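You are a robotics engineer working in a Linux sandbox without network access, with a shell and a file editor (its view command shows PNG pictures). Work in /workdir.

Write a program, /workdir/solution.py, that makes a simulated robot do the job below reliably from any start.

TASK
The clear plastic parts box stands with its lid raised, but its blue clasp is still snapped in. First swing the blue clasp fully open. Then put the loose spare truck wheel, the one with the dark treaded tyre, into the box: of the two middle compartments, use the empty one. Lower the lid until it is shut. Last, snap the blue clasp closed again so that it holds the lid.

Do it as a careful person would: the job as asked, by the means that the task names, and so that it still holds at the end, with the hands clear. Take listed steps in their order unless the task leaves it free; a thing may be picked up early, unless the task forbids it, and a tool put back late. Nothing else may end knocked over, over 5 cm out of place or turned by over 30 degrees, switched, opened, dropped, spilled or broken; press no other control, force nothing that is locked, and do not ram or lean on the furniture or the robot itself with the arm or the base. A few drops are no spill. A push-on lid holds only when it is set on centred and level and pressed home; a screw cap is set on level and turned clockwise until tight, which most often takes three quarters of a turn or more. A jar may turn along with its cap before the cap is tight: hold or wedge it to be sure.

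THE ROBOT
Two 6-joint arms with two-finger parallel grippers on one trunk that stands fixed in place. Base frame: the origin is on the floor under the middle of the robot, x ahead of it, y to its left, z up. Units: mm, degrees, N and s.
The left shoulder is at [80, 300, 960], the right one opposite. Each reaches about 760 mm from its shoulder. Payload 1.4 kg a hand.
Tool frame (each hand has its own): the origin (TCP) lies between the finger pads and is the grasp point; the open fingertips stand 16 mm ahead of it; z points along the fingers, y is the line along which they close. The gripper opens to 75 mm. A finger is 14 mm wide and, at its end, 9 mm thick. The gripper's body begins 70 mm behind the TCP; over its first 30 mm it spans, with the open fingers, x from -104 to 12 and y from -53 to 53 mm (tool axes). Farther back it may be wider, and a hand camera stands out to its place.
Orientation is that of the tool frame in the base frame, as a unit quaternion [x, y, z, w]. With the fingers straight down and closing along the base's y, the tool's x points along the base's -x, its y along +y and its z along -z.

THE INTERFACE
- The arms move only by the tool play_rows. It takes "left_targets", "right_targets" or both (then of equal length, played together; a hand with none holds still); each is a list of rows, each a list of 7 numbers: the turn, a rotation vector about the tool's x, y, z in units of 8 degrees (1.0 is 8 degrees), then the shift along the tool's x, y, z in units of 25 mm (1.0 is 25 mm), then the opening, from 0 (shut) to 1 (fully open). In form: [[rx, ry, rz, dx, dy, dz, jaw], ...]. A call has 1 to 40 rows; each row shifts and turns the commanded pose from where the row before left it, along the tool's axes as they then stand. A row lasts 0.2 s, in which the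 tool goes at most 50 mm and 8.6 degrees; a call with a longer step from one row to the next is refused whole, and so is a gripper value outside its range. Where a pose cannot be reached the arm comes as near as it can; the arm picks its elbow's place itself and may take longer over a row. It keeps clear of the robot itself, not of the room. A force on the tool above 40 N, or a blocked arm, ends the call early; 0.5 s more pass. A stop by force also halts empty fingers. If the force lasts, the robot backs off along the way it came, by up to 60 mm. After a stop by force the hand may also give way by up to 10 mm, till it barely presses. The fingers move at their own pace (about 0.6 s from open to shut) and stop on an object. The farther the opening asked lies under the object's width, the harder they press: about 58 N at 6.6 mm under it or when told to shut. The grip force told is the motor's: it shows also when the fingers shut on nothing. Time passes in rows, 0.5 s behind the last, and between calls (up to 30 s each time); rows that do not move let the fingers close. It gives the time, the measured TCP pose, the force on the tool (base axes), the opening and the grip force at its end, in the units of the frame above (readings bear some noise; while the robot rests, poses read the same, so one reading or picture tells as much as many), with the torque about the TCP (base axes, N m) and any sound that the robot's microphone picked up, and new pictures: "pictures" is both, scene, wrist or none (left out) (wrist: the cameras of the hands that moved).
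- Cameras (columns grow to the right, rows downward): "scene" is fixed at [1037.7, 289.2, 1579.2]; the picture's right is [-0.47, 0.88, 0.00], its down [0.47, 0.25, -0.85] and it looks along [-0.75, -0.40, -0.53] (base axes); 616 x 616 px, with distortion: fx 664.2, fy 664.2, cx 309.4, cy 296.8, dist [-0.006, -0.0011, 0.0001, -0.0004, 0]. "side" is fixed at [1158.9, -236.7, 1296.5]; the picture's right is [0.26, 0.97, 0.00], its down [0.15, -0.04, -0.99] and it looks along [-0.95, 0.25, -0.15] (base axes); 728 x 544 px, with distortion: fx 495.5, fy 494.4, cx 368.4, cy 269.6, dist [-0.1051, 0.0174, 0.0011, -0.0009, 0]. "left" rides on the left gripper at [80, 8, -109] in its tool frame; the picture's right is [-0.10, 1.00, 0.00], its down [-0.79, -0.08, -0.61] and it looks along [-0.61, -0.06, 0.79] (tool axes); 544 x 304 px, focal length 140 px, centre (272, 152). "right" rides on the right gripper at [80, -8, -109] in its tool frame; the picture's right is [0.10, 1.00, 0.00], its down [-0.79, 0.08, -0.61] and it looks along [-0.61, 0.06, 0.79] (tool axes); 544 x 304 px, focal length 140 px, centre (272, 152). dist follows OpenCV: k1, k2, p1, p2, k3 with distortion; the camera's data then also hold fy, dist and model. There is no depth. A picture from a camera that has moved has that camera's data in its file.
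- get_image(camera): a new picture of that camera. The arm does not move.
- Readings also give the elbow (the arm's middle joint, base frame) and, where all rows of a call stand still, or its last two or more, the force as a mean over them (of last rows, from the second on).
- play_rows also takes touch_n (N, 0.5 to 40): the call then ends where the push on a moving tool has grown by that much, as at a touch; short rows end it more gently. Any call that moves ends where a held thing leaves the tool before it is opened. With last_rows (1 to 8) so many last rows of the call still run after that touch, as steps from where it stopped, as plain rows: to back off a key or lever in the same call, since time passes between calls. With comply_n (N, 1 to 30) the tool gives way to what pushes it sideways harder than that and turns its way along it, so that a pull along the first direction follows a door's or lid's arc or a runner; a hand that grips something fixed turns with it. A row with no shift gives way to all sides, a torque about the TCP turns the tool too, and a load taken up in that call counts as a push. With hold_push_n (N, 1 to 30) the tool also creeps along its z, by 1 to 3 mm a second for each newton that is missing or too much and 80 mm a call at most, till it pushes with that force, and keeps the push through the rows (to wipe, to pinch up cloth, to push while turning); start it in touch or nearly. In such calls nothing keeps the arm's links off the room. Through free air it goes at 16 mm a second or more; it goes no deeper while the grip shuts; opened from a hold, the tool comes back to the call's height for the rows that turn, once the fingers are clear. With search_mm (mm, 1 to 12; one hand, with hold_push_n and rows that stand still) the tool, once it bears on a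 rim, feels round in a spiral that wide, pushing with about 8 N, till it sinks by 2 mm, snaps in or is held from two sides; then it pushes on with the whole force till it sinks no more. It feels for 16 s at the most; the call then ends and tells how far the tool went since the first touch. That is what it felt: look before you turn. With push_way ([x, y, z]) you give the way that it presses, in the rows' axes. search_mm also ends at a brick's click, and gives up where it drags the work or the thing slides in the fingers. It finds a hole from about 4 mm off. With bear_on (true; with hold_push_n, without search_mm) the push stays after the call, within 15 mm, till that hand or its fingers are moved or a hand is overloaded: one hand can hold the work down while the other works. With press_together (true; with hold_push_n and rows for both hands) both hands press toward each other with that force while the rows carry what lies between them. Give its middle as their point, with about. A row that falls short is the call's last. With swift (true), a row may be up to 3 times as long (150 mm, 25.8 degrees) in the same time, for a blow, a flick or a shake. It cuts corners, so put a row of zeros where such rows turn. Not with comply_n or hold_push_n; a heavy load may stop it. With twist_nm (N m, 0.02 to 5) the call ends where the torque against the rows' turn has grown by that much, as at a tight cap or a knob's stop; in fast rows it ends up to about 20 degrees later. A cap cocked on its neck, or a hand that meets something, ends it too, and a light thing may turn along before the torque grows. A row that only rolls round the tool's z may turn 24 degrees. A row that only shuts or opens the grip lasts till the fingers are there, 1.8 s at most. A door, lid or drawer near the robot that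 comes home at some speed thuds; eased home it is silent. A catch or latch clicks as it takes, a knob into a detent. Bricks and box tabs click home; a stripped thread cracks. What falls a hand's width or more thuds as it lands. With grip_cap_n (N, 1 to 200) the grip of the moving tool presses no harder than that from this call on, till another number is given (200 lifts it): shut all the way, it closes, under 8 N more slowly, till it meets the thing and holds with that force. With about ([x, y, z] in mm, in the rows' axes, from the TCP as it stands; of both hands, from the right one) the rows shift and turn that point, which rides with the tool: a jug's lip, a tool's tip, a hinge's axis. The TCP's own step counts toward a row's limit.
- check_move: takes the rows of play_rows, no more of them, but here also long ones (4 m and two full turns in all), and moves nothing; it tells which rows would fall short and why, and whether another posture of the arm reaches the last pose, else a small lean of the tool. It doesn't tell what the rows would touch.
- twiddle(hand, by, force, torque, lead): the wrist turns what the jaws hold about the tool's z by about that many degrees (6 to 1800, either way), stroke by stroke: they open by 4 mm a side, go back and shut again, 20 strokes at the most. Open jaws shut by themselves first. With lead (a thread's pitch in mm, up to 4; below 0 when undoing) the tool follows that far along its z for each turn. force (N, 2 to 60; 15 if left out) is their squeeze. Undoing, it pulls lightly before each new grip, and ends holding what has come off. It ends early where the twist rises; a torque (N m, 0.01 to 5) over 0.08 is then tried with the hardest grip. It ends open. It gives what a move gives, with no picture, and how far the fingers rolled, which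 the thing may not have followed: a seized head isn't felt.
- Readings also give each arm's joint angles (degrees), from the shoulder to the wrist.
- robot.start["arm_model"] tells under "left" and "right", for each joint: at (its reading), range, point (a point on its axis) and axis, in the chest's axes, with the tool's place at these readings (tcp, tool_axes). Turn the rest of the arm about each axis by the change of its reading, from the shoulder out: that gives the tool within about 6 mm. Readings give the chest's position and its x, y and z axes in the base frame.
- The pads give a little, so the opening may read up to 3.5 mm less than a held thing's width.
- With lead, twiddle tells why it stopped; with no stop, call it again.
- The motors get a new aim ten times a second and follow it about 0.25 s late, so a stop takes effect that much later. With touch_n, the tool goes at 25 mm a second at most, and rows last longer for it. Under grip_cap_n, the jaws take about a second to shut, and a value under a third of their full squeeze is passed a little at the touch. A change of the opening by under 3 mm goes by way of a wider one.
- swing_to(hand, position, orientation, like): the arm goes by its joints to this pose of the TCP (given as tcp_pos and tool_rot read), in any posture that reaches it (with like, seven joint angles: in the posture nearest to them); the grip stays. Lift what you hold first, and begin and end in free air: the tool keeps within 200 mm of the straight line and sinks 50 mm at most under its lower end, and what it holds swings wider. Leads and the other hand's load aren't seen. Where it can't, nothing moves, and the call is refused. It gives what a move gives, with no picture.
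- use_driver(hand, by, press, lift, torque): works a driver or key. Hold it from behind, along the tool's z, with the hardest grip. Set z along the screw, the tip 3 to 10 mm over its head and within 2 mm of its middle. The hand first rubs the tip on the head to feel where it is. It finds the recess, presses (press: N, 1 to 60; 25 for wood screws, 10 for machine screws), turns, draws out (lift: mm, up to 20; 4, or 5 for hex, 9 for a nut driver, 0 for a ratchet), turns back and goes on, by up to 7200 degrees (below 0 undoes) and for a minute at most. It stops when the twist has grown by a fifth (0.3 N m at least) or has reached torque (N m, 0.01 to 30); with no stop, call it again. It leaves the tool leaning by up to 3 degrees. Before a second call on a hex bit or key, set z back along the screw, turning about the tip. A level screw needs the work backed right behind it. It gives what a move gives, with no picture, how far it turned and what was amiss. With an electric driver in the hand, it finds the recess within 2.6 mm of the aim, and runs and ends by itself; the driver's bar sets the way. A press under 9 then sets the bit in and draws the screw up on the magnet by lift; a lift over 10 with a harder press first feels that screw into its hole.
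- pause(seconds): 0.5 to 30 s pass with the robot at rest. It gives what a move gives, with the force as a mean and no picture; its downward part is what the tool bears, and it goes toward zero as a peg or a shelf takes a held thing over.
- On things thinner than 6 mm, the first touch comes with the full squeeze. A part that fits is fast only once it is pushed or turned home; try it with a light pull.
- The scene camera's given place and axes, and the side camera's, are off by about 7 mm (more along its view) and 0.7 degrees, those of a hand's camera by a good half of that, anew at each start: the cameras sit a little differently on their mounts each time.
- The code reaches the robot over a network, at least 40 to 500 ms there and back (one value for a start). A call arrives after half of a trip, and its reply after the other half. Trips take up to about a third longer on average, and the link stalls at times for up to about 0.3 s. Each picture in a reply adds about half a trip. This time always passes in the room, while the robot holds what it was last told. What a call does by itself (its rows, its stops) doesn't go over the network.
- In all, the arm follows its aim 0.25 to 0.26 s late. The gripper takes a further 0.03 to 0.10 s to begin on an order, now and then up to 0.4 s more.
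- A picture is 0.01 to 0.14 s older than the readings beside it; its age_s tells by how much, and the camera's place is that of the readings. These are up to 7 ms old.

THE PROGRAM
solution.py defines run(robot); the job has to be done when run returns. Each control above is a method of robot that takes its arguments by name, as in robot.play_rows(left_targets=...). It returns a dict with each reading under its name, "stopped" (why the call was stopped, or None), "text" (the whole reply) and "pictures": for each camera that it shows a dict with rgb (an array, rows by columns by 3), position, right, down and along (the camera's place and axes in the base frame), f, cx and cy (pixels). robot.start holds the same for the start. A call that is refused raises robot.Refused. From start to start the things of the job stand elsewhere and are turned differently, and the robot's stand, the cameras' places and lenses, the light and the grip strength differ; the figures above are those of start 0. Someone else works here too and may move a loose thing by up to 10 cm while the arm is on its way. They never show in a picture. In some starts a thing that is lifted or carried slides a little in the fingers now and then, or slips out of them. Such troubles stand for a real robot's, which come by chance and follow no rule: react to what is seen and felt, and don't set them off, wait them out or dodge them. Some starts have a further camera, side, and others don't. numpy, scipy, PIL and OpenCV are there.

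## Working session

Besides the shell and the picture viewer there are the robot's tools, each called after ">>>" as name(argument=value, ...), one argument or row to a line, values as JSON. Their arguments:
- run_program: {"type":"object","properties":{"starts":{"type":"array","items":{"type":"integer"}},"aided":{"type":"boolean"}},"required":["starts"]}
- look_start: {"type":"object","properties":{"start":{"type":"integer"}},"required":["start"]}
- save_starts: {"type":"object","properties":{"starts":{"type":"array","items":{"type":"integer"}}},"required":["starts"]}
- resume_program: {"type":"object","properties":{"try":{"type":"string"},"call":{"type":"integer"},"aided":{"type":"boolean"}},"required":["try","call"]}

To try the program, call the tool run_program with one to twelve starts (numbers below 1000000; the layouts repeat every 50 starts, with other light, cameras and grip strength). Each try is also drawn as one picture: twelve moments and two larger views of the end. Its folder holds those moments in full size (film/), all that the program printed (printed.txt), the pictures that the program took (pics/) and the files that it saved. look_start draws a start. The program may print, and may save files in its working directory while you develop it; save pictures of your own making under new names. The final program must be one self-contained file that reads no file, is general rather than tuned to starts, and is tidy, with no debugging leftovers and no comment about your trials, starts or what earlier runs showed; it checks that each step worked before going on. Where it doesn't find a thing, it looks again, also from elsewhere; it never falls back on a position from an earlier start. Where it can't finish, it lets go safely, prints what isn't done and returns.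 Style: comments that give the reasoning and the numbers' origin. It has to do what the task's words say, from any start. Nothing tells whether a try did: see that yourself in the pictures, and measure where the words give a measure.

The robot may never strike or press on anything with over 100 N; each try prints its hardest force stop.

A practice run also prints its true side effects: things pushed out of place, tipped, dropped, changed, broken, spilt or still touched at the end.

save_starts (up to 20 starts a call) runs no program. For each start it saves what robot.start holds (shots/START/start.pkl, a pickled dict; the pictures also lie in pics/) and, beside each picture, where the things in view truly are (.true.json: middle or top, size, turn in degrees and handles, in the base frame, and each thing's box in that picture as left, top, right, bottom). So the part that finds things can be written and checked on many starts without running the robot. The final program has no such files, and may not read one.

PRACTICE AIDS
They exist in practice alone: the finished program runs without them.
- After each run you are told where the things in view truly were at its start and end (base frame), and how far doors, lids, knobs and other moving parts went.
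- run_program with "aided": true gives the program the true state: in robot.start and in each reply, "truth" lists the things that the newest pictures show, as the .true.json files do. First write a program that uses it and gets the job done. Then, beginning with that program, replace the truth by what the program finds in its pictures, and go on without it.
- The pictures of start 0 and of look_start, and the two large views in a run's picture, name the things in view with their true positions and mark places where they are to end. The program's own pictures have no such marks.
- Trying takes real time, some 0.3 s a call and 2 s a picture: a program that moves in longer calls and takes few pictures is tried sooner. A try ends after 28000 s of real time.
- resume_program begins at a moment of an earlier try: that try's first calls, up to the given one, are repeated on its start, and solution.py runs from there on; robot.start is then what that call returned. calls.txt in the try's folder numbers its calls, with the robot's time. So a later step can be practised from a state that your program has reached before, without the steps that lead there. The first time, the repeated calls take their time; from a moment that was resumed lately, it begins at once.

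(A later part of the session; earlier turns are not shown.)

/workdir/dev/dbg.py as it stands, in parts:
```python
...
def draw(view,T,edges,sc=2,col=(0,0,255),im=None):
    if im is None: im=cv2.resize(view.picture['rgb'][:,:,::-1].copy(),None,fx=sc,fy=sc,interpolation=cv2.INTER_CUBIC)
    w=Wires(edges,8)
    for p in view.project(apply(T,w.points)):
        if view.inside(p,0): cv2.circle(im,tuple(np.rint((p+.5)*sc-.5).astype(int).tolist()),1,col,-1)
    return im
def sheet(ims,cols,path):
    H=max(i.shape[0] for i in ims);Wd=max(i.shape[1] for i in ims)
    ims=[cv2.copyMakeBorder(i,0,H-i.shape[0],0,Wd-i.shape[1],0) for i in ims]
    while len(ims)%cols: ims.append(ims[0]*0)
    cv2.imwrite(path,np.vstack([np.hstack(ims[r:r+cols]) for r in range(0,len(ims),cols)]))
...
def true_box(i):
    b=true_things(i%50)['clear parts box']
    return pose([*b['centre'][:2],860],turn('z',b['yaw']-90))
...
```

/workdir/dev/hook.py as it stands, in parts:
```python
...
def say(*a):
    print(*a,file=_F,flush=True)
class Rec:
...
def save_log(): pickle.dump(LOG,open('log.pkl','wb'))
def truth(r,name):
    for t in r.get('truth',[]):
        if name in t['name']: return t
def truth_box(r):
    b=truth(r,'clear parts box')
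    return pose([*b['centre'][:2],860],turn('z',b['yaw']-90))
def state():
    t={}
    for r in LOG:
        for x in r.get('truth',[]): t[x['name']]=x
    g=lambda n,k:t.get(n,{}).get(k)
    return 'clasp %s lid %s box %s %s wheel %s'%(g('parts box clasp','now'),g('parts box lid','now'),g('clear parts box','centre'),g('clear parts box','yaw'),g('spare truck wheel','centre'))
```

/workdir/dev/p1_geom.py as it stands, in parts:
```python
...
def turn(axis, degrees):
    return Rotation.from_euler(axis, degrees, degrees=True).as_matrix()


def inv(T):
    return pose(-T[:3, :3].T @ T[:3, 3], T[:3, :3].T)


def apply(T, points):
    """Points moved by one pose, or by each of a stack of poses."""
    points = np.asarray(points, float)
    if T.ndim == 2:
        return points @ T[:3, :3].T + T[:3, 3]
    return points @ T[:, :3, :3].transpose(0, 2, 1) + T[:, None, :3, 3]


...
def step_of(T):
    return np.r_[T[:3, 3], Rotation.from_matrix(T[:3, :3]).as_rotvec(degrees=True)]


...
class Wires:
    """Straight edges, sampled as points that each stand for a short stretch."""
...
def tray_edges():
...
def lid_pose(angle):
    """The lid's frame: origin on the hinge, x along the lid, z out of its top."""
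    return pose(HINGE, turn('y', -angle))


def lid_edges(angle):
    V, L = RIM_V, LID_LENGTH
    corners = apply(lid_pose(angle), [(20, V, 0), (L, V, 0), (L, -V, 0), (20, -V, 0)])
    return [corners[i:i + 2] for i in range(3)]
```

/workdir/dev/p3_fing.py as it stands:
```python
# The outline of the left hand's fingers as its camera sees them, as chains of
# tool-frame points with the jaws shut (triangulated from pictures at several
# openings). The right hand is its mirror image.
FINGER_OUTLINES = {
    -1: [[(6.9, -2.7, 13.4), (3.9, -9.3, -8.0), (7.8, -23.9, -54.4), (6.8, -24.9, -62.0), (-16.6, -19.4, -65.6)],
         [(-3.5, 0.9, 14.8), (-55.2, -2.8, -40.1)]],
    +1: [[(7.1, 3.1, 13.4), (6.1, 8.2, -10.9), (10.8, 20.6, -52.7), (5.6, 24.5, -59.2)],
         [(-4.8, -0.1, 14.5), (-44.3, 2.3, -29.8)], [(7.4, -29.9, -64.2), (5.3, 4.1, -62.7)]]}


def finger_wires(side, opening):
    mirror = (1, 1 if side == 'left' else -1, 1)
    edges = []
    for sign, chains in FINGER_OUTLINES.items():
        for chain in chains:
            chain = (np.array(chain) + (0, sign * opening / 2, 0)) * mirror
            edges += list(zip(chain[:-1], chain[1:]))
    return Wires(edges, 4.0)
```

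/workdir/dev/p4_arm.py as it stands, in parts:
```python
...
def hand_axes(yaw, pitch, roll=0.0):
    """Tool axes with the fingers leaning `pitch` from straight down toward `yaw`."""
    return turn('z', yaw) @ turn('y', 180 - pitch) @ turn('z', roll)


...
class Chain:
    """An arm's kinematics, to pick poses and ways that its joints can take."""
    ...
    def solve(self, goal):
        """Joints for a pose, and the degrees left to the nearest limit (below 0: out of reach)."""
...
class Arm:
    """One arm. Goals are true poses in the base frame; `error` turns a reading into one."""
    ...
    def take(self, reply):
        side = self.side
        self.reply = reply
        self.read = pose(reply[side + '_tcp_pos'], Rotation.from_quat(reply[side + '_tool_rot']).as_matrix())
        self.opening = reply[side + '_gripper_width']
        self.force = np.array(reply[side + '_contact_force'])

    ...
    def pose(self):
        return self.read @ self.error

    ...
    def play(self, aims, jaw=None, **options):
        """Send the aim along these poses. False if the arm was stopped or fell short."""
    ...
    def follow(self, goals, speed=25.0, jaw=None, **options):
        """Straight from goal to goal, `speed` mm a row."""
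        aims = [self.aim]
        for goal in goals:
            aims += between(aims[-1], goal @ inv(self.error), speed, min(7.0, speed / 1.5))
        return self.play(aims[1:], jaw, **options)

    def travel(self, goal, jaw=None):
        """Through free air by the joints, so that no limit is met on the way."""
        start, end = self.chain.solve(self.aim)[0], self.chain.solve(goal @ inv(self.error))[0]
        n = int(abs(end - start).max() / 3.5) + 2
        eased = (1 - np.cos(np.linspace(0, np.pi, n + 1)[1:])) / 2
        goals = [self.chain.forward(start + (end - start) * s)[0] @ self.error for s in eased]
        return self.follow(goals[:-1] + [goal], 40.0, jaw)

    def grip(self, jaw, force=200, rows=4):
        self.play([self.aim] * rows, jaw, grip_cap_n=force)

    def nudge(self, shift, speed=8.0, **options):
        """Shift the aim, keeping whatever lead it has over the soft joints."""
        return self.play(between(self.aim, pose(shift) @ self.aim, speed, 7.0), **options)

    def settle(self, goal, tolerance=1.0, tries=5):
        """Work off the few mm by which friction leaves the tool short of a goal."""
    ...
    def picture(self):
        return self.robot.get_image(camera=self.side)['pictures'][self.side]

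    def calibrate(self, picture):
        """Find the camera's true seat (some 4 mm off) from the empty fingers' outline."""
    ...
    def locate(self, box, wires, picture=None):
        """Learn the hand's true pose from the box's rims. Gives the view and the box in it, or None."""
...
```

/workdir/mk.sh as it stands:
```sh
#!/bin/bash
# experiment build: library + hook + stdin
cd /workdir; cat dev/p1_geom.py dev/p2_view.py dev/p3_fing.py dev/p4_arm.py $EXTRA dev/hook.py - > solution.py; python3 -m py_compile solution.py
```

```bash
cd /workdir; tail -n 60 solution.py; cat runs/009_start2/dbg.txt; ls runs/009_start2 runs/009_start2/film
```

```text
    for r in LOG:
        for x in r.get('truth',[]): t[x['name']]=x
    g=lambda n,k:t.get(n,{}).get(k)
    return 'clasp %s lid %s box %s %s wheel %s'%(g('parts box clasp','now'),g('parts box lid','now'),g('clear parts box','centre'),g('clear parts box','yaw'),g('spare truck wheel','centre'))
def run(robot):
    robot=Rec(robot)
    try: go(robot)
    finally: save_log()
def go(robot):
    B=truth_box(robot.start)
    L=Arm(robot,'left');Rr=Arm(robot,'right')
    T=Wires(tray_edges());TL=Wires(tray_edges()+lid_edges(85));T0=Wires(tray_edges()+lid_edges(0))
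    G=lambda p,yaw,pitch,roll=0:B@pose(p,hand_axes(yaw,pitch,roll))
    def rep(A,tag,W=None):
        q=''
        if W: ok=A.locate(B,W);q='%s %d %.2f %s'%(bool(ok),A.quality[0],A.quality[1],A.quality[3])
        say(robot.n,tag,'at',(inv(B)@A.pose)[:3,3],'F',B[:3,:3].T@A.force,'w',A.opening,q,state() if W else '')
    for A in (L,Rr): A.calibrate(robot.start['pictures'][A.side])
    L.follow([pose((0,0,80))@L.pose])
    L.travel(G((185,50,100),180,20));rep(L,'over',TL)
    P=pose((146.7,50,22))
    def on_clasp(th,pt,pitch):
        return B@pose(apply(P@pose(rotation=turn('y',th)),np.array([pt[0]-146.7,0,pt[1]-22])),hand_axes(180,pitch))@pose((-1,0,-14))
    def stroke(th,by,pitch,force,pt,W):
        g=on_clasp(th,pt,pitch)
        L.follow([g@pose((0,0,-25))],15,jaw=40);rep(L,'near',W)
        L.follow([g@pose((0,0,-4))],6);L.settle(g);rep(L,'at')
        L.grip(0,force,6);rep(L,'grip')
        L.play([B@P@pose(rotation=turn('y',a))@inv(B@P)@L.aim for a in np.linspace(0,by,12)[1:]]);rep(L,'turned')
        L.grip(40)
        L.nudge(-25*L.pose[:3,2])
    stroke(0,38,20,15,(153,31),TL)
    stroke(36,42,20,8,(153,32),TL)
    L.follow([G((200,50,80),180,30)]);rep(L,'opened',TL)
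    L.travel(G((280,-80,120),190,30),75)
    Rr.follow([pose((-50,0,80))@Rr.pose])
    Rr.travel(G((-60,170,180),-100,40));rep(Rr,'r',TL)
    def lid(a,ins,w,slant=25,up=0):
        # lower fingertip is ins mm under the lid's side edge
        R=turn('x',slant)@turn('y',90)@hand_axes(-90,75)
        return B@lid_pose(a)@pose((262,90,-1.3+up),R)@pose((0,-w/2*np.sign(R[2,1])*-1,-15+ins))
    say('axes',(inv(B)@lid(0,10,26)).round(2)[:3])
    say('margins',[round(Rr.margin(lid(a,25,26))) for a in (85,70,55,40,25,10,0)])
    Rr.travel(lid(85,-25,26));rep(Rr,'r2',TL)
    Rr.follow([lid(85,25,26,up=-5)],10);Rr.settle(lid(85,25,26,up=-5),2);Rr.grip(26);rep(Rr,'r3',TL)
    Rr.follow([lid(x,25,26) for x in np.linspace(85,10,26)],15);rep(Rr,'lid10',Wires(tray_edges()+lid_edges(10)))
    Rr.follow([lid(4,14,26)],4);Rr.settle(lid(4,14,26));rep(Rr,'lid4',Wires(tray_edges()+lid_edges(4)))
    Rr.follow([lid(1.8,10,26)],3);Rr.settle(lid(1.8,10,26));rep(Rr,'lid2',T0)
    for i in range(4):
        Rr.nudge(B[:3,:3]@[0,5,-.5],2.5);rep(Rr,'out',T0)
    Rr.nudge(B[:3,:3]@[0,30,30]);Rr.travel(G((0,200,150),-100,40));rep(Rr,'r',T0)
    L.travel(G((200,50,80),180,30));rep(L,'look',T0)
    stroke(70,-35,58,10,(155,35),T0)
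    L.follow([G((195,50,60),180,40)],jaw=0);rep(L,'look',T0)
    def push(th,gap):
        return on_clasp(th,(155.5+gap,36),52)@pose((5.5,0,-.5))
    L.follow([push(38,10)],8);L.settle(push(38,10));rep(L,'pre',T0)
    for th,gap in ((35,2),(25,1),(15,0),(7,0),(0,0),(0,-3),(0,-6)):
        L.nudge(push(th,gap)[:3,3]-L.pose[:3,3],2);rep(L,'push%d'%th,T0)
    L.nudge(B[:3,:3]@[30,0,20]);L.follow([G((170,50,90),180,15)]);rep(L,'end',T0)
3 over at [186.   52.2 105.8] F [ 1.  -1.  -0.3] w 74.8 True 531 0.50 [ 3.8  2.7  2.8  0.3  1.5 -0.7] clasp 0.0 lid 85.0 box [580.0, -33.0, 878.0] -148.0 wheel [626.0, 257.0, 874.0]
5 near at [169.8  50.7  69. ] F [ 5.8  1.8 -0.3] w 39.7 True 542 0.48 [-1.3 -0.2 -1.  -0.   0.4 -0.1] clasp 0.0 lid 85.0 box [580.0, -33.0, 878.0] -148.0 wheel [626.0, 257.0, 874.0]
11 at at [156.3  49.9  46.6] F [ 5.3  3.9 -1.3] w 39.7  
12 grip at [156.6  49.4  46.3] F [-0.9 -0.9  0.7] w 21.9  
13 turned at [167.4  47.9  31.4] F [-2.3 -1.3 -0.2] w 22.0  
17 near at [171.3  50.8  66.6] F [-1.5 -2.   1.3] w 39.8 True 522 0.46 [ 0.1 -0.   0.1 -0.1  0.   0. ] clasp 36.7 lid 84.8 box [580.0, -33.0, 878.0] -148.0 wheel [626.0, 257.0, 874.0]
20 at at [161.6  49.8  40. ] F [ 0.  -0.5  1.1] w 39.8  
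21 grip at [162.1  50.2  38.2] F [2.4 1.  1. ] w 21.9  
22 turned at [165.5  48.5  21.3] F [-0.7 -0.4  3.4] w 22.0  
26 opened at [203.9  51.7  83.5] F [ 5.3  3.  -2. ] w 39.6 True 387 0.37 [-0.8  0.2  2.8  0.4  0.  -0.5] clasp 70.0 lid 84.7 box [581.0, -34.0, 878.0] -148.0 wheel [626.0, 257.0, 874.0]
30 r at [-61.5 173.5 165.7] F [-0.5  0.8 -2. ] w 75.0 True 658 0.51 [-3.4  0.6 -4.  -1.  -2.1  2.8] clasp 70.0 lid 84.7 box [581.0, -34.0, 878.0] -148.0 wheel [626.0, 257.0, 874.0]
axes [[ -1.    0.   -0.3 119.3]
 [  0.2   0.4  -0.9  88.9]
 [  0.1  -0.9  -0.4  49.5]]
margins [33, 49, 67, 68, 60, 50, 42]
32 r2 at [-145.7  119.8  312.4] F [ 0.4 -0.9  1.9] w 75.0 False 245 0.81 [  1.3  -3.4 -16.5  -0.7   2.5  -2.1] clasp 70.0 lid 84.7 box [581.0, -34.0, 878.0] -148.0 wheel [626.0, 257.0, 874.0]
36 r3 at [-120.    66.1  296.7] F [ 3.   4.5 -3.7] w 25.8 True 268 0.81 [ 1.3  0.4 -8.8 -0.6  1.5 -2. ] clasp 70.0 lid 84.7 box [581.0, -34.0, 878.0] -148.0 wheel [626.0, 257.0, 874.0]
38 lid10 at [111.4  83.   90.6] F [-2.   0.6  2.8] w 26.2 True 1005 0.82 [-0.4 -5.   6.6  3.1 -1.   3.8] clasp 70.0 lid 9.5 box [581.0, -34.0, 878.0] -148.0 wheel [626.0, 257.0, 874.0]
41 lid4 at [116.6  84.2  64.7] F [-0.7  0.1  1.9] w 26.2 True 866 0.73 [-0.2 -0.8 -0.8 -0.1  0.1  0.3] clasp 70.0 lid 3.6 box [581.0, -34.0, 878.0] -148.0 wheel [626.0, 257.0, 874.0]
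48 lid2 at [119.2  88.1  60. ] F [ 0.7 -0.4  3.3] w 25.9 True 768 0.66 [ 0.4  0.5 -0.1 -0.7 -0.1  0.1] clasp 70.0 lid 2.3 box [581.0, -34.0, 878.0] -148.0 wheel [626.0, 257.0, 874.0]
50 out at [119.1  88.5  60. ] F [ 0.8 -4.9  0.8] w 25.8 True 770 0.66 [ 0.1 -0.1 -1.4  0.2 -0.2 -0. ] clasp 70.0 lid 2.3 box [580.0, -34.0, 878.0] -148.0 wheel [626.0, 257.0, 874.0]
52 out at [119.   88.9  60. ] F [ 1.  -4.5  1.2] w 25.8 True 747 0.63 [ 0.7  1.3 -2.5  0.1 -0.6 -0.3] clasp 70.0 lid 2.2 box [578.0, -34.0, 878.0] -147.0 wheel [626.0, 257.0, 874.0]
54 out at [119.2  89.1  60.1] F [-0.6 -4.9  0.8] w 25.8 True 742 0.63 [ 1.   1.2 -4.   0.  -0.7 -0.2] clasp 70.0 lid 2.2 box [575.0, -34.0, 878.0] -146.0 wheel [626.0, 257.0, 874.0]
56 out at [119.4  89.4  60.1] F [ 0.4 -5.4 -0.3] w 25.8 True 782 0.65 [ 1.4  2.  -4.3  0.  -1.  -0.4] clasp 70.0 lid 2.2 box [572.0, -34.0, 878.0] -145.0 wheel [626.0, 257.0, 874.0]
   !call 57 {'heard': 'thud'}
59 r at [  5.9 186.  148.7] F [ 1.   1.  -2.8] w 25.9 True 836 0.70 [ 9.7 -8.6 -3.6 -5.2  2.5 -5.5] clasp 70.0 lid -0.0 box [556.0, -36.0, 878.0] -141.0 wheel [626.0, 257.0, 874.0]
61 look at [189.7  38.6  74.9] F [-1.4 -2.   1.6] w 74.9 True 409 0.38 [  8.2 -12.6  -6.1  -2.1  -0.2  -4.4] clasp 70.0 lid -0.0 box [556.0, -36.0, 878.0] -141.0 wheel [626.0, 257.0, 874.0]
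63 near at [181.2  43.5  37.4] F [-6.  -4.6 -1.9] w 39.7 True 425 0.43 [  7.6  -4.8 -10.1   2.2  -3.1   3. ] clasp 70.0 lid -0.0 box [556.0, -36.0, 878.0] -141.0 wheel [626.0, 257.0, 874.0]
66 at at [173.6  50.4  26.1] F [ 1.1 -0.7  3.2] w 39.7  
67 grip at [172.3  49.9  27. ] F [ 0.2 -0.4  1.1] w 0.2  
68 turned at [168.8  51.9  40.3] F [ 5.8  2.3 -0.7] w 0.2  
72 look at [208.   21.4  59.3] F [-5.1 -3.2  0.9] w 0.1 True 435 0.48 [-10.3 -26.6  13.5  -5.    3.4  -4. ] clasp 70.0 lid -0.0 box [556.0, -36.0, 878.0] -141.0 wheel [626.0, 257.0, 874.0]
79 pre at [173.4  54.8  24.2] F [ 2.1  0.7 -1.2] w 0.1 True 472 0.46 [ 6.4  5.6 -8.9  2.5 -2.4  2.2] clasp 70.0 lid -0.0 box [559.0, -37.0, 878.0] -141.0 wheel [626.0, 257.0, 874.0]
81 push35 at [177.4  52.3  27.4] F [-1.1  0.3 -1.6] w 0.1 True 434 0.44 [ 0.1  1.8 -1.8  1.1  1.9  1.1] clasp 70.0 lid -0.0 box [559.0, -37.0, 878.0] -141.0 wheel [626.0, 257.0, 874.0]
83 push25 at [172.9  50.4  31.7] F [-1.1  0.7 -3.3] w 0.1 True 388 0.38 [ 0.1  0.  -3.4  0.2  1.8  0.2] clasp 70.0 lid -0.0 box [559.0, -37.0, 878.0] -141.0 wheel [626.0, 257.0, 874.0]
85 push15 at [183.2  52.9  39.2] F [-0.1  0.9 -2.4] w 0.1 True 498 0.51 [-6.9  2.8  8.5 -2.   2.8 -0.6] clasp 70.0 lid -0.0 box [559.0, -37.0, 878.0] -141.0 wheel [626.0, 257.0, 874.0]
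87 push7 at [178.7  42.8  48.2] F [ 4.4  2.2 -0.5] w 0.1 True 595 0.58 [-4.2 -6.2  6.1 -1.4  3.  -0.6] clasp 70.0 lid -0.0 box [559.0, -37.0, 878.0] -141.0 wheel [626.0, 257.0, 874.0]
89 push0 at [169.8  49.1  42.9] F [2.3 1.  0.8] w 0.1 True 631 0.58 [ 2.4 -1.5 -0.2 -0.8 -2.3 -0.4] clasp 70.0 lid -0.0 box [559.0, -37.0, 878.0] -141.0 wheel [626.0, 257.0, 874.0]
91 push0 at [165.2  56.6  39.8] F [3.3 1.7 1.3] w 0.1 True 557 0.49 [ 1.2  6.1 -2.  -0.3 -0.6 -0.4] clasp 70.0 lid -0.0 box [559.0, -37.0, 878.0] -141.0 wheel [626.0, 257.0, 874.0]
93 push0 at [165.7  50.8  41.1] F [4.9 3.2 0.4] w 0.1 True 581 0.52 [-0.7 -1.6  2.5  0.2  0.2  0.3] clasp 70.0 lid -0.0 box [560.0, -38.0, 878.0] -141.0 wheel [626.0, 257.0, 874.0]
96 end at [173.5  47.8  89.9] F [ 8.   3.8 -2.1] w 0.1 True 502 0.41 [-2.3 -2.6 -1.6  2.4 -4.  -2.6] clasp 70.0 lid -0.0 box [560.0, -38.0, 878.0] -141.0 wheel [626.0, 257.0, 874.0]
runs/009_start2:
calls.txt
dbg.txt
film
film.png
log.pkl
pics
printed.txt
solution.py

runs/009_start2/film:
00_0s.png
01_15s.png
02_29s.png
03_47s.png
04_62s.png
05_78s.png
06_89s.png
07_101s.png
08_117s.png
09_142s.png
10_162s.png
11_180s.png
```

View /workdir/start0/pics/000_scene.png

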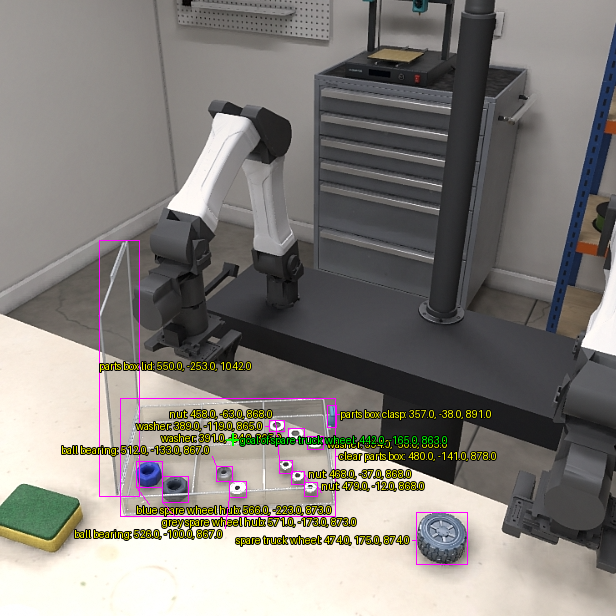

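View /workdir/runs/009_start2/film.png

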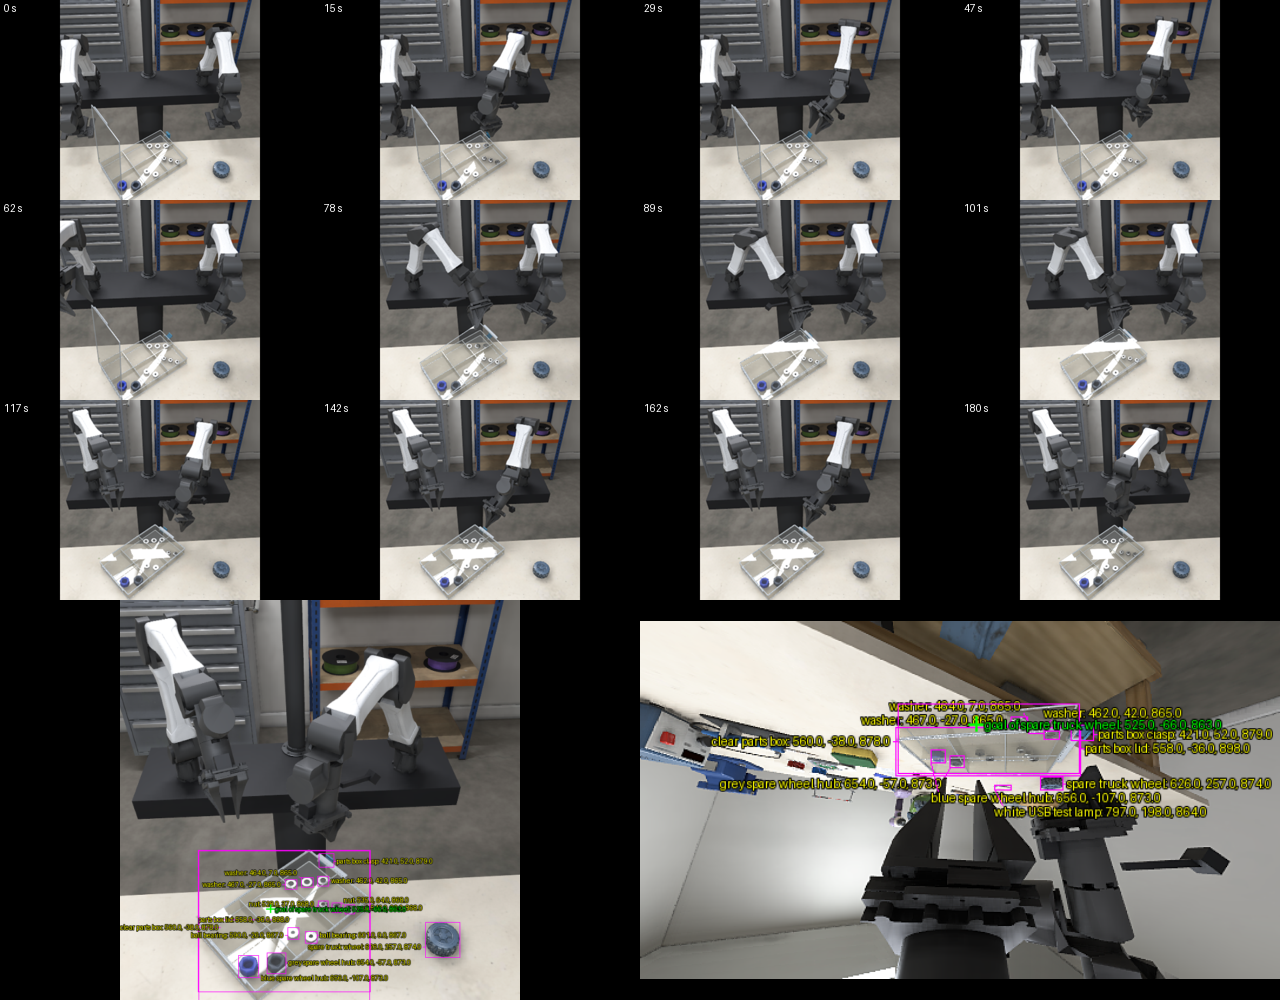

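```bash
cd /workdir; cat > tmp/m1.py <<'E'
for f in ['p1_geom','p2_view','p3_fing','p4_arm','dbg']: exec(open(f'dev/{f}.py').read())
def fork_axes(yaw,slant,roll): return hand_axes(yaw,90-slant,roll)
S=[pickle.load(open(f'shots/{i}/start.pkl','rb')) for i in range(50)]
C=[Chain(s,'right') for s in S];Bs=[true_box(i) for i in range(50)]
print(C[0].low,C[0].high)
sel=sorted(range(50),key=lambda i:Bs[i][1,3]);sel=sel[::5]+[sel[-1]]
print([Bs[i][:2,3].round().tolist() for i in sel])
for roll in (90,-90):
  print(fork_axes(-90,25,roll).round(2).T.tolist())
  for yaw in (-105,-120,-135,-150):
    for sl in (25,35):
      out=[]
      for a in (85,55,25,0):
        m=[C[i].solve(Bs[i]@lid_pose(a)@pose((295,15,0),fork_axes(yaw,sl,roll))@pose((0,0,0)))[1] for i in sel]
        out.append((round(min(m)),round(np.median(m))))
      print(roll,yaw,sl,out)
E
python3 tmp/m1.py
```

```text
[-148.  -88.    2.  -88.    2. -118.] [173. 118. 175.  88. 178. 118.]
[[530.0, -237.0], [530.0, -173.0], [480.0, -155.0], [480.0, -128.0], [580.0, -95.0], [580.0, -80.0], [530.0, -51.0], [530.0, -44.0], [514.0, 0.0], [582.0, 50.0], [530.0, 88.0]]
[[1.0, 0.0, -0.0], [0.0, -0.42, 0.91], [0.0, -0.91, -0.42]]
90 -105 25 [(-55, -40), (-30, -19), (-12, -2), (7, 15)]
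90 -105 35 [(-48, -40), (-27, -12), (-13, -1), (1, 11)]
90 -120 25 [(-49, -19), (-38, -23), (-26, -15), (-10, 0)]
90 -120 35 [(-78, -33), (-35, -18), (-27, -14), (-17, -6)]
90 -135 25 [(-71, -27), (-41, -28), (-44, -31), (-38, -24)]
90 -135 35 [(-114, -44), (-38, -24), (-39, -27), (-37, -25)]
90 -150 25 [(-122, -83), (-64, -34), (-60, -48), (-70, -57)]
90 -150 35 [(-159, -95), (-69, -29), (-57, -48), (-65, -49)]
[[-1.0, -0.0, -0.0], [0.0, 0.42, -0.91], [0.0, -0.91, -0.42]]
-90 -105 25 [(-34, 24), (34, 58), (47, 58), (28, 44)]
-90 -105 35 [(-57, -15), (-20, 41), (39, 61), (35, 48)]
-90 -120 25 [(-83, -52), (-44, 35), (-21, 58), (-15, 37)]
-90 -120 35 [(-118, -65), (-62, 17), (-37, 52), (-33, 44)]
-90 -135 25 [(-140, -103), (-96, -29), (-75, 41), (-71, 27)]
-90 -135 35 [(-154, -120), (-110, -45), (-85, 26), (-84, 36)]
-90 -150 25 [(-198, -147), (-152, -78), (-135, -29), (-139, 14)]
-90 -150 35 [(-207, -166), (-160, -88), (-137, -36), (-140, -14)]
```

```bash
cd /workdir; cat > tmp/f1.py <<'E'
for f in ['p1_geom','p2_view','p3_fing','p4_arm','dbg']: exec(open(f'dev/{f}.py').read())
LOG=pickle.load(open('runs/009_start2/log.pkl','rb'))
class Fake: start=LOG[0]
L=Arm(Fake,'left');L.calibrate(LOG[0]['pictures']['left'])
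TL=Wires(tray_edges()+lid_edges(85));T0=Wires(tray_edges()+lid_edges(0));T=Wires(tray_edges())
box=None;ims=[]
for r in LOG:
    for t in r.get('truth',[]):
        if t['name']=='clear parts box': box=pose([*t['centre'][:2],860],turn('z',t['yaw']-90))
    if 'left_tcp_pos' in r: L.take(r)
    if r['call']=='get_image' and 'left' in r['pictures']:
        W=TL if r['n']<30 else T
        o=L.locate(box,W,r['pictures']['left'])
        print(r['n'],bool(o),round(L.quality[0]),round(L.quality[1],2),L.quality[3],step_of(L.error),(inv(box)@L.pose)[:3,3])
        if o and r['n'] in (26,61,63,79,89,96): ims.append(draw(o[0],o[1],W.edges,sc=1.5))
sheet(ims,2,'tmp/a.png')
E
python3 tmp/f1.py
```

```text
3 True 532 0.5 [ 3.8  2.7  2.8  0.3  1.5 -0.7] [-3.7 -2.8 -2.9 -0.3 -1.5  0.7] [186.   52.2 105.8]
5 True 542 0.48 [-1.3 -0.2 -1.  -0.   0.4 -0.1] [-2.4 -2.6 -1.9 -0.2 -1.9  0.8] [169.8  50.7  69. ]
17 True 522 0.46 [ 0.1 -0.   0.1 -0.1  0.   0. ] [-2.5 -2.6 -2.  -0.1 -2.   0.8] [171.3  50.8  66.6]
26 True 387 0.37 [ 0.4 -0.1  2.1  0.4  0.  -0.5] [-2.8 -2.6 -4.1 -0.6 -2.   1.3] [203.9  51.7  83.5]
61 True 427 0.53 [ 0.4  0.4 -2.3 -0.2 -0.   0.3] [-3.3 -3.  -1.9 -0.3 -1.9  1. ] [190.1   5.3  74.5]
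63 True 372 0.51 [ 8.7 -4.9 -4.2  0.9 -2.9  0.1] [-12.    1.9   2.3  -1.3   0.9   0.9] [184.5  11.4  37.9]
72 True 321 0.45 [-6.7  2.9  1.1 -1.6  3.6 -1.1] [-5.2 -0.7  1.5  0.4 -2.7  2. ] [204.1  17.6  56.7]
79 True 383 0.49 [ 5.7 -7.6 -0.7  0.5 -2.7  0.7] [-11.    6.7   2.2  -0.1  -0.    1.3] [177.8  43.3  25.5]
81 True 369 0.49 [-1.5  2.8 -0.7  0.3  1.8  0. ] [-9.5  3.9  2.9 -0.4 -1.8  1.2] [183.   41.4  28.4]
83 True 328 0.42 [ 0.7 -1.3 -4.7 -0.3  1.7 -0.2] [-10.6   5.2   7.6  -0.1  -3.5   1.5] [177.   38.7  32.4]
85 True 446 0.58 [-5.8  7.3  4.9  0.5  2.9  0.1] [-4.1 -2.   3.4 -0.5 -6.4  1.4] [183.9  45.3  38.9]
87 True 526 0.65 [-3.5  4.2  4.9 -1.3  3.  -0.5] [ 0.3 -6.1 -1.   0.8 -9.4  1.9] [177.6  46.7  47.7]
89 True 527 0.61 [ 3.3 -0.7 -2.4  0.7 -2.2  0.3] [-3.3 -5.4  1.   0.1 -7.2  1.6] [167.7  54.7  42.2]
91 True 484 0.56 [ 0.7  0.1 -0.4  0.1 -0.7 -0. ] [-4.  -5.5  1.3  0.  -6.5  1.7] [164.8  56.4  39.7]
93 True 503 0.58 [ 0.   1.9  0.7 -0.1  0.2  0.1] [-3.9 -7.4  0.5  0.2 -6.7  1.5] [164.2  54.4  40.7]
96 True 342 0.36 [-0.7 -5.4 -0.5 -0.5 -4.4  0.6] [-3.3 -1.9  1.1  0.6 -2.3  1. ] [172.7  47.8  88.5]
```

View /workdir/tmp/a.png

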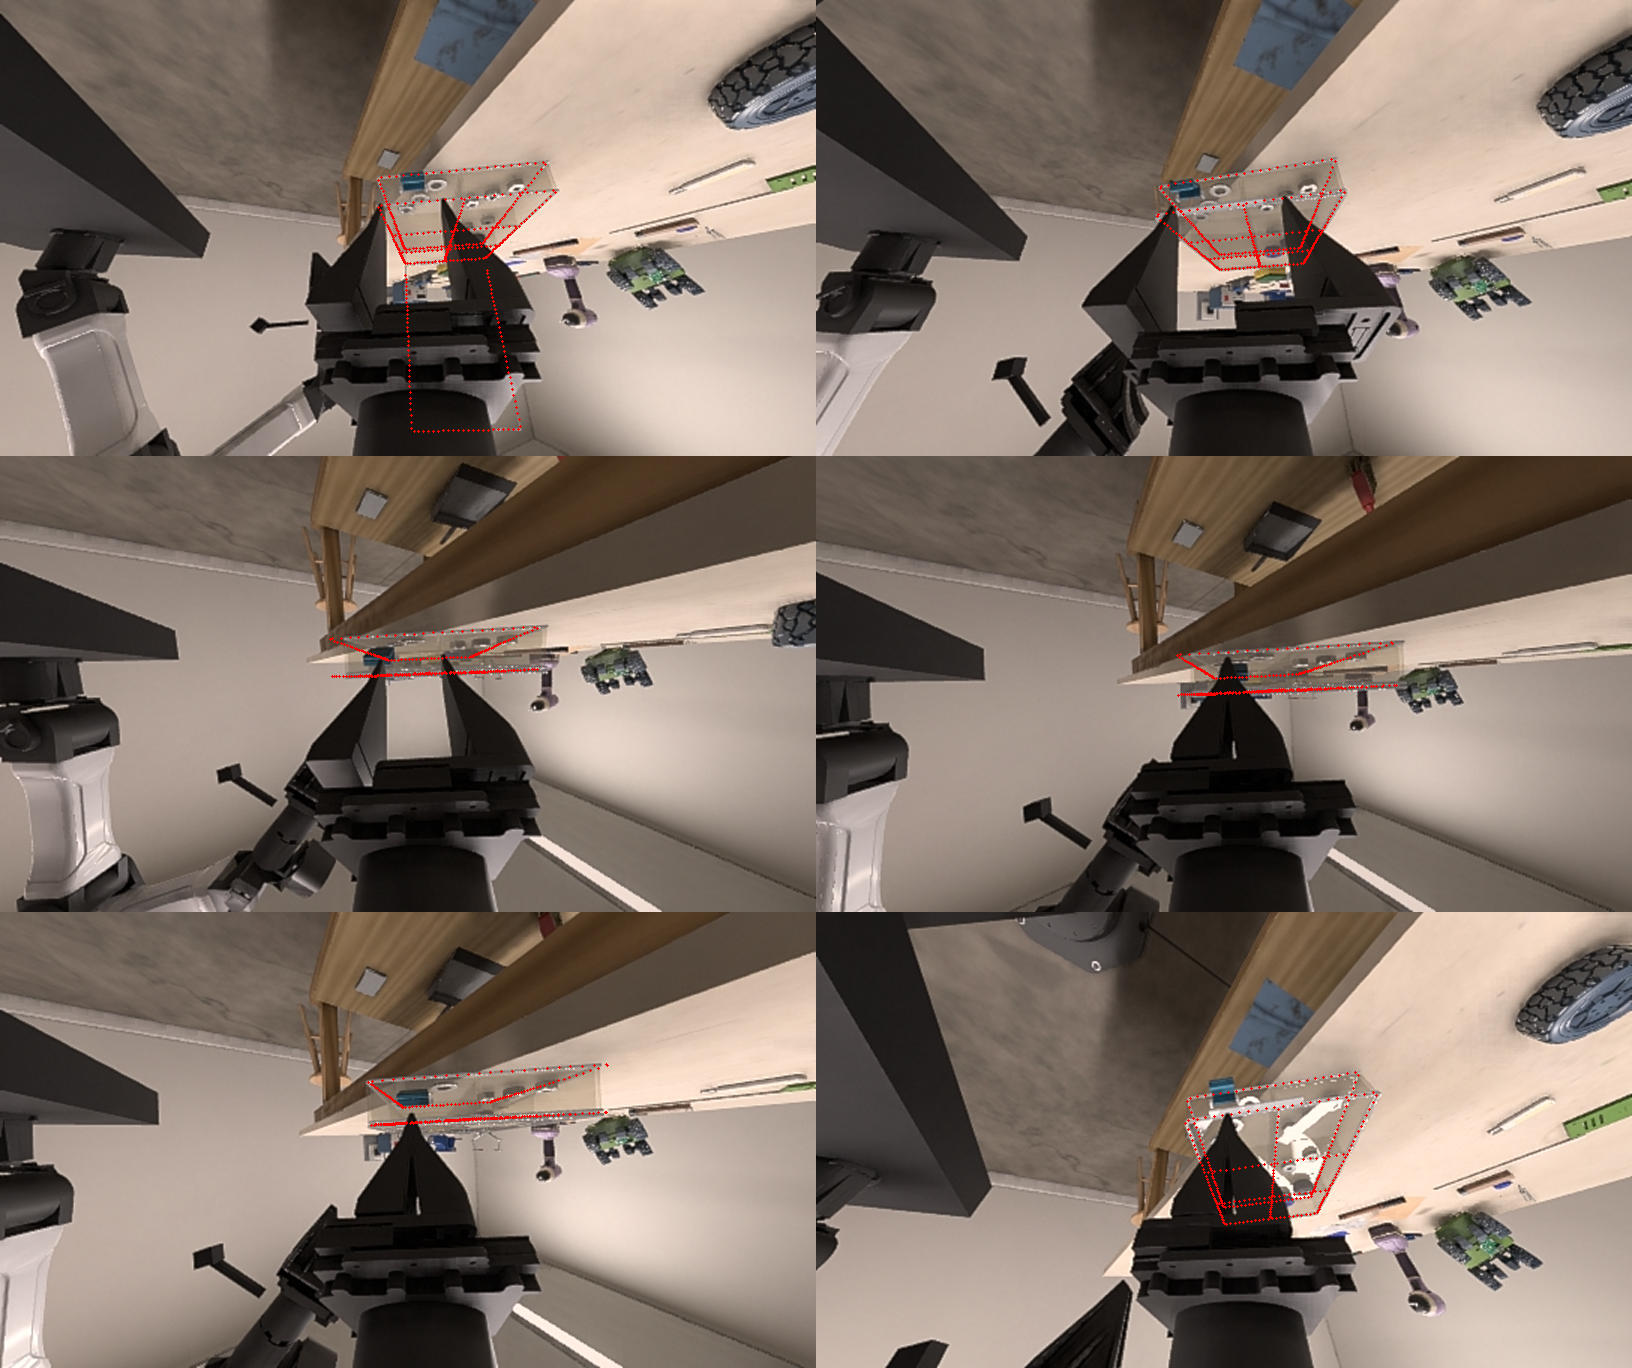

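```bash
cd /workdir
cat > dev/exp_head.py <<'E'
def run(robot):
    robot=Rec(robot)
    try: go(robot)
    finally: save_log()
def now_box():
    for r in LOG[::-1]:
        if truth(r,'clear parts box'): return truth_box(r)
E
cat dev/exp_head.py - > tmp/e.py <<'E'
def go(robot):
    B=truth_box(robot.start)
    L=Arm(robot,'left');Rr=Arm(robot,'right')
    T=Wires(tray_edges());TL=Wires(tray_edges()+lid_edges(85))
    G=lambda p,yaw,pitch,roll=0:B@pose(p,hand_axes(yaw,pitch,roll))
    def rep(A,tag,W=None,pic=False):
        q=''
        if W: ok=A.locate(B,W);q='%s %d %.2f %s'%(bool(ok),A.quality[0],A.quality[1],A.quality[3])
        elif pic: A.picture()
        say(robot.n,tag,'at',(inv(B)@A.pose)[:3,3],'F',B[:3,:3].T@A.force,'w',A.opening,q,state()[:-28] if W or pic else '')
    for A in (L,Rr): A.calibrate(robot.start['pictures'][A.side])
    L.follow([pose((0,0,80))@L.pose])
    L.travel(G((185,50,100),180,20));rep(L,'over',TL)
    P=pose((146.7,50,22))
    def on_clasp(th,pt,pitch):
        return B@pose(apply(P@pose(rotation=turn('y',th)),np.array([pt[0]-146.7,0,pt[1]-22])),hand_axes(180,pitch))@pose((-1,0,-14))
    def stroke(th,by,pitch,force,pt,W,up=0):
        g=on_clasp(th,pt,pitch)
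        L.follow([pose((0,0,up))@g@pose((0,0,-25))],15,jaw=40);rep(L,'near',W)
        L.follow([g@pose((0,0,-25)),g@pose((0,0,-4))],6);L.settle(g)
        L.grip(0,force,6);rep(L,'grip')
        L.play([B@P@pose(rotation=turn('y',a))@inv(B@P)@L.aim for a in np.linspace(0,by,12)[1:]]);rep(L,'turned',pic=True)
        L.grip(40)
        L.nudge(-25*L.pose[:3,2])
    stroke(0,38,20,15,(153,31),TL)
    stroke(36,42,20,8,(153,32),TL)
    L.follow([G((200,50,80),180,30)])
    L.travel(G((280,-80,120),190,30),75)
    Rr.follow([pose((-50,0,80))@Rr.pose])
    Rr.travel(G((-60,170,180),-100,40));rep(Rr,'r',TL)
    def lid(a,d,w=26,slant=25,up=0):
        R=hand_axes(-90,90-slant,-90)
        return B@lid_pose(a)@pose((250,90-d,-1.2-d*np.tan(np.radians(slant))+up),R)@pose((0,-w/2,-15))
    Rr.travel(lid(85,-25,up=-23));rep(Rr,'r2',TL)
    Rr.follow([lid(85,22,up=-5)],10);Rr.settle(lid(85,22,up=-5),2);Rr.grip(26)
    Rr.follow([lid(x,22,slant=np.interp(x,(20,50),(40,25))) for x in np.linspace(85,12,26)],15);rep(Rr,'lid12',Wires(tray_edges()+lid_edges(12)))
    s=40
    def wedge(d,c):
        h=d/np.tan(np.radians(s))+c/np.sin(np.radians(s))
        return B@pose((106,90-d,36+h),hand_axes(-90,90-s,-90))@pose((0,-13,-15))
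    Rr.follow([wedge(12,4)],4);Rr.settle(wedge(12,4));rep(Rr,'w12',T)
    for d in (8,5,3,2,1,0,-1,-2,-4):
        g=wedge(d,1);Rr.nudge(g[:3,3]-Rr.pose[:3,3],1.5);Rr.settle(g,0.7,3);rep(Rr,'w%d'%d,pic=True)
    Rr.nudge(B[:3,:3]@[0,30,10]);Rr.follow([G((0,200,150),-100,40)]);rep(Rr,'r',T)
    Rr.travel(G((-150,250,150),-100,20))
    B=now_box()
    L.travel(G((200,50,80),180,30));rep(L,'look',T)
    stroke(70,-38,45,8,(154,37),T,up=45)
    L.follow([G((200,50,90),180,48)],jaw=0);rep(L,'look',T)
    def push(th,gap,below):
        edge=apply(P@pose(rotation=turn('y',th)),np.array([8.8,0,22]))
        return B@pose(edge+(gap,0,-below),hand_axes(180,48))@pose((5,0,-14.5))
    L.follow([push(35,10,12)],8);L.settle(push(35,10,12));rep(L,'pre',pic=True)
    for th,gap,below in ((35,3,12),(30,0,11),(25,0,10),(20,0,9),(15,0,8),(10,0,7),(5,0,6),(0,0,6),(0,-2,6),(0,-4,6),(0,-7,6)):
        g=push(th,gap,below);L.nudge(g[:3,3]-L.pose[:3,3],2);L.settle(g,1,2);rep(L,'push%d'%th,pic=True)
    L.nudge(B[:3,:3]@[30,0,20]);L.follow([G((170,50,90),180,15)]);rep(L,'end',T)
E
./mk.sh < tmp/e.py
```

```text
(no output)
```

>>> run_program(
  starts=[2],
  aided=true,
)

```text
start 2: the program ran to its end; ended at 198 s after 147 calls; force stops 0; side effects: none; picture: runs/010_start2/film.png
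truly, at the start (base frame, mm): parts box clasp middle [457.0, 70.0, 891.0], turned to 0.0 degrees (shut 0.0, open 70.0); spare truck wheel middle [626.0, 257.0, 874.0], turned -167.0 degrees; middle right compartment top [542.0, -57.0, 863.0], turned -148.0 degrees; parts box lid middle [650.0, -145.0, 1042.0], turned to 85.0 degrees (shut 0.0, open 105.0); washer middle [494.0, 58.0, 865.0], turned -147.0 degrees; nut middle [579.0, 96.0, 868.0], turned -147.0 degrees; nut middle [568.0, 71.0, 868.0], turned -122.0 degrees; washer middle [491.0, 24.0, 865.0], turned -147.0 degrees; nut middle [558.0, 45.0, 868.0], turned -97.0 degrees; washer middle [489.0, -11.0, 865.0], turned -147.0 degrees; clear parts box middle [580.0, -33.0, 878.0], turned -148.0 degrees; blue spare wheel hub middle [666.0, -115.0, 873.0], turned -127.0 degrees; ball bearing middle [612.0, -25.0, 867.0], turned -147.0 degrees; grey spare wheel hub middle [671.0, -65.0, 873.0], turned -147.0 degrees; ball bearing middle [626.0, 8.0, 867.0], turned -147.0 degrees; sponge middle [795.0, -300.0, 876.0]
truly, at the end (base frame, mm): parts box clasp middle [464.0, 54.0, 891.0], turned to 0.0 degrees (shut 0.0, open 70.0); spare truck wheel middle [626.0, 257.0, 874.0], turned -167.0 degrees; middle right compartment top [558.0, -66.0, 863.0], turned -144.0 degrees; parts box lid middle [593.0, -38.0, 898.0], turned to -0.0 degrees (shut 0.0, open 105.0); washer middle [503.0, 45.0, 865.0], turned -142.0 degrees; washer middle [503.0, 11.0, 865.0], turned -142.0 degrees; washer middle [503.0, -24.0, 865.0], turned -143.0 degrees; nut middle [568.0, 37.0, 868.0], turned -93.0 degrees; nut middle [576.0, 63.0, 868.0], turned -117.0 degrees; nut middle [584.0, 89.0, 868.0], turned -142.0 degrees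; clear parts box middle [595.0, -40.0, 878.0], turned -144.0 degrees; ball bearing middle [638.0, 4.0, 867.0], turned -142.0 degrees; ball bearing middle [626.0, -30.0, 867.0], turned -142.0 degrees; grey spare wheel hub middle [688.0, -65.0, 873.0], turned -142.0 degrees; blue spare wheel hub middle [688.0, -115.0, 873.0], turned -122.0 degrees; sponge middle [795.0, -300.0, 876.0]
truly, parts that move: parts box clasp turns from 0 (shut) to 70 (open) degrees: 0 at the start, 0 to 70 on the way, 0 at the end; parts box lid turns from 0 (shut) to 105 (open) degrees: 85 at the start, -0 to 86.9 on the way, -0 at the end
```

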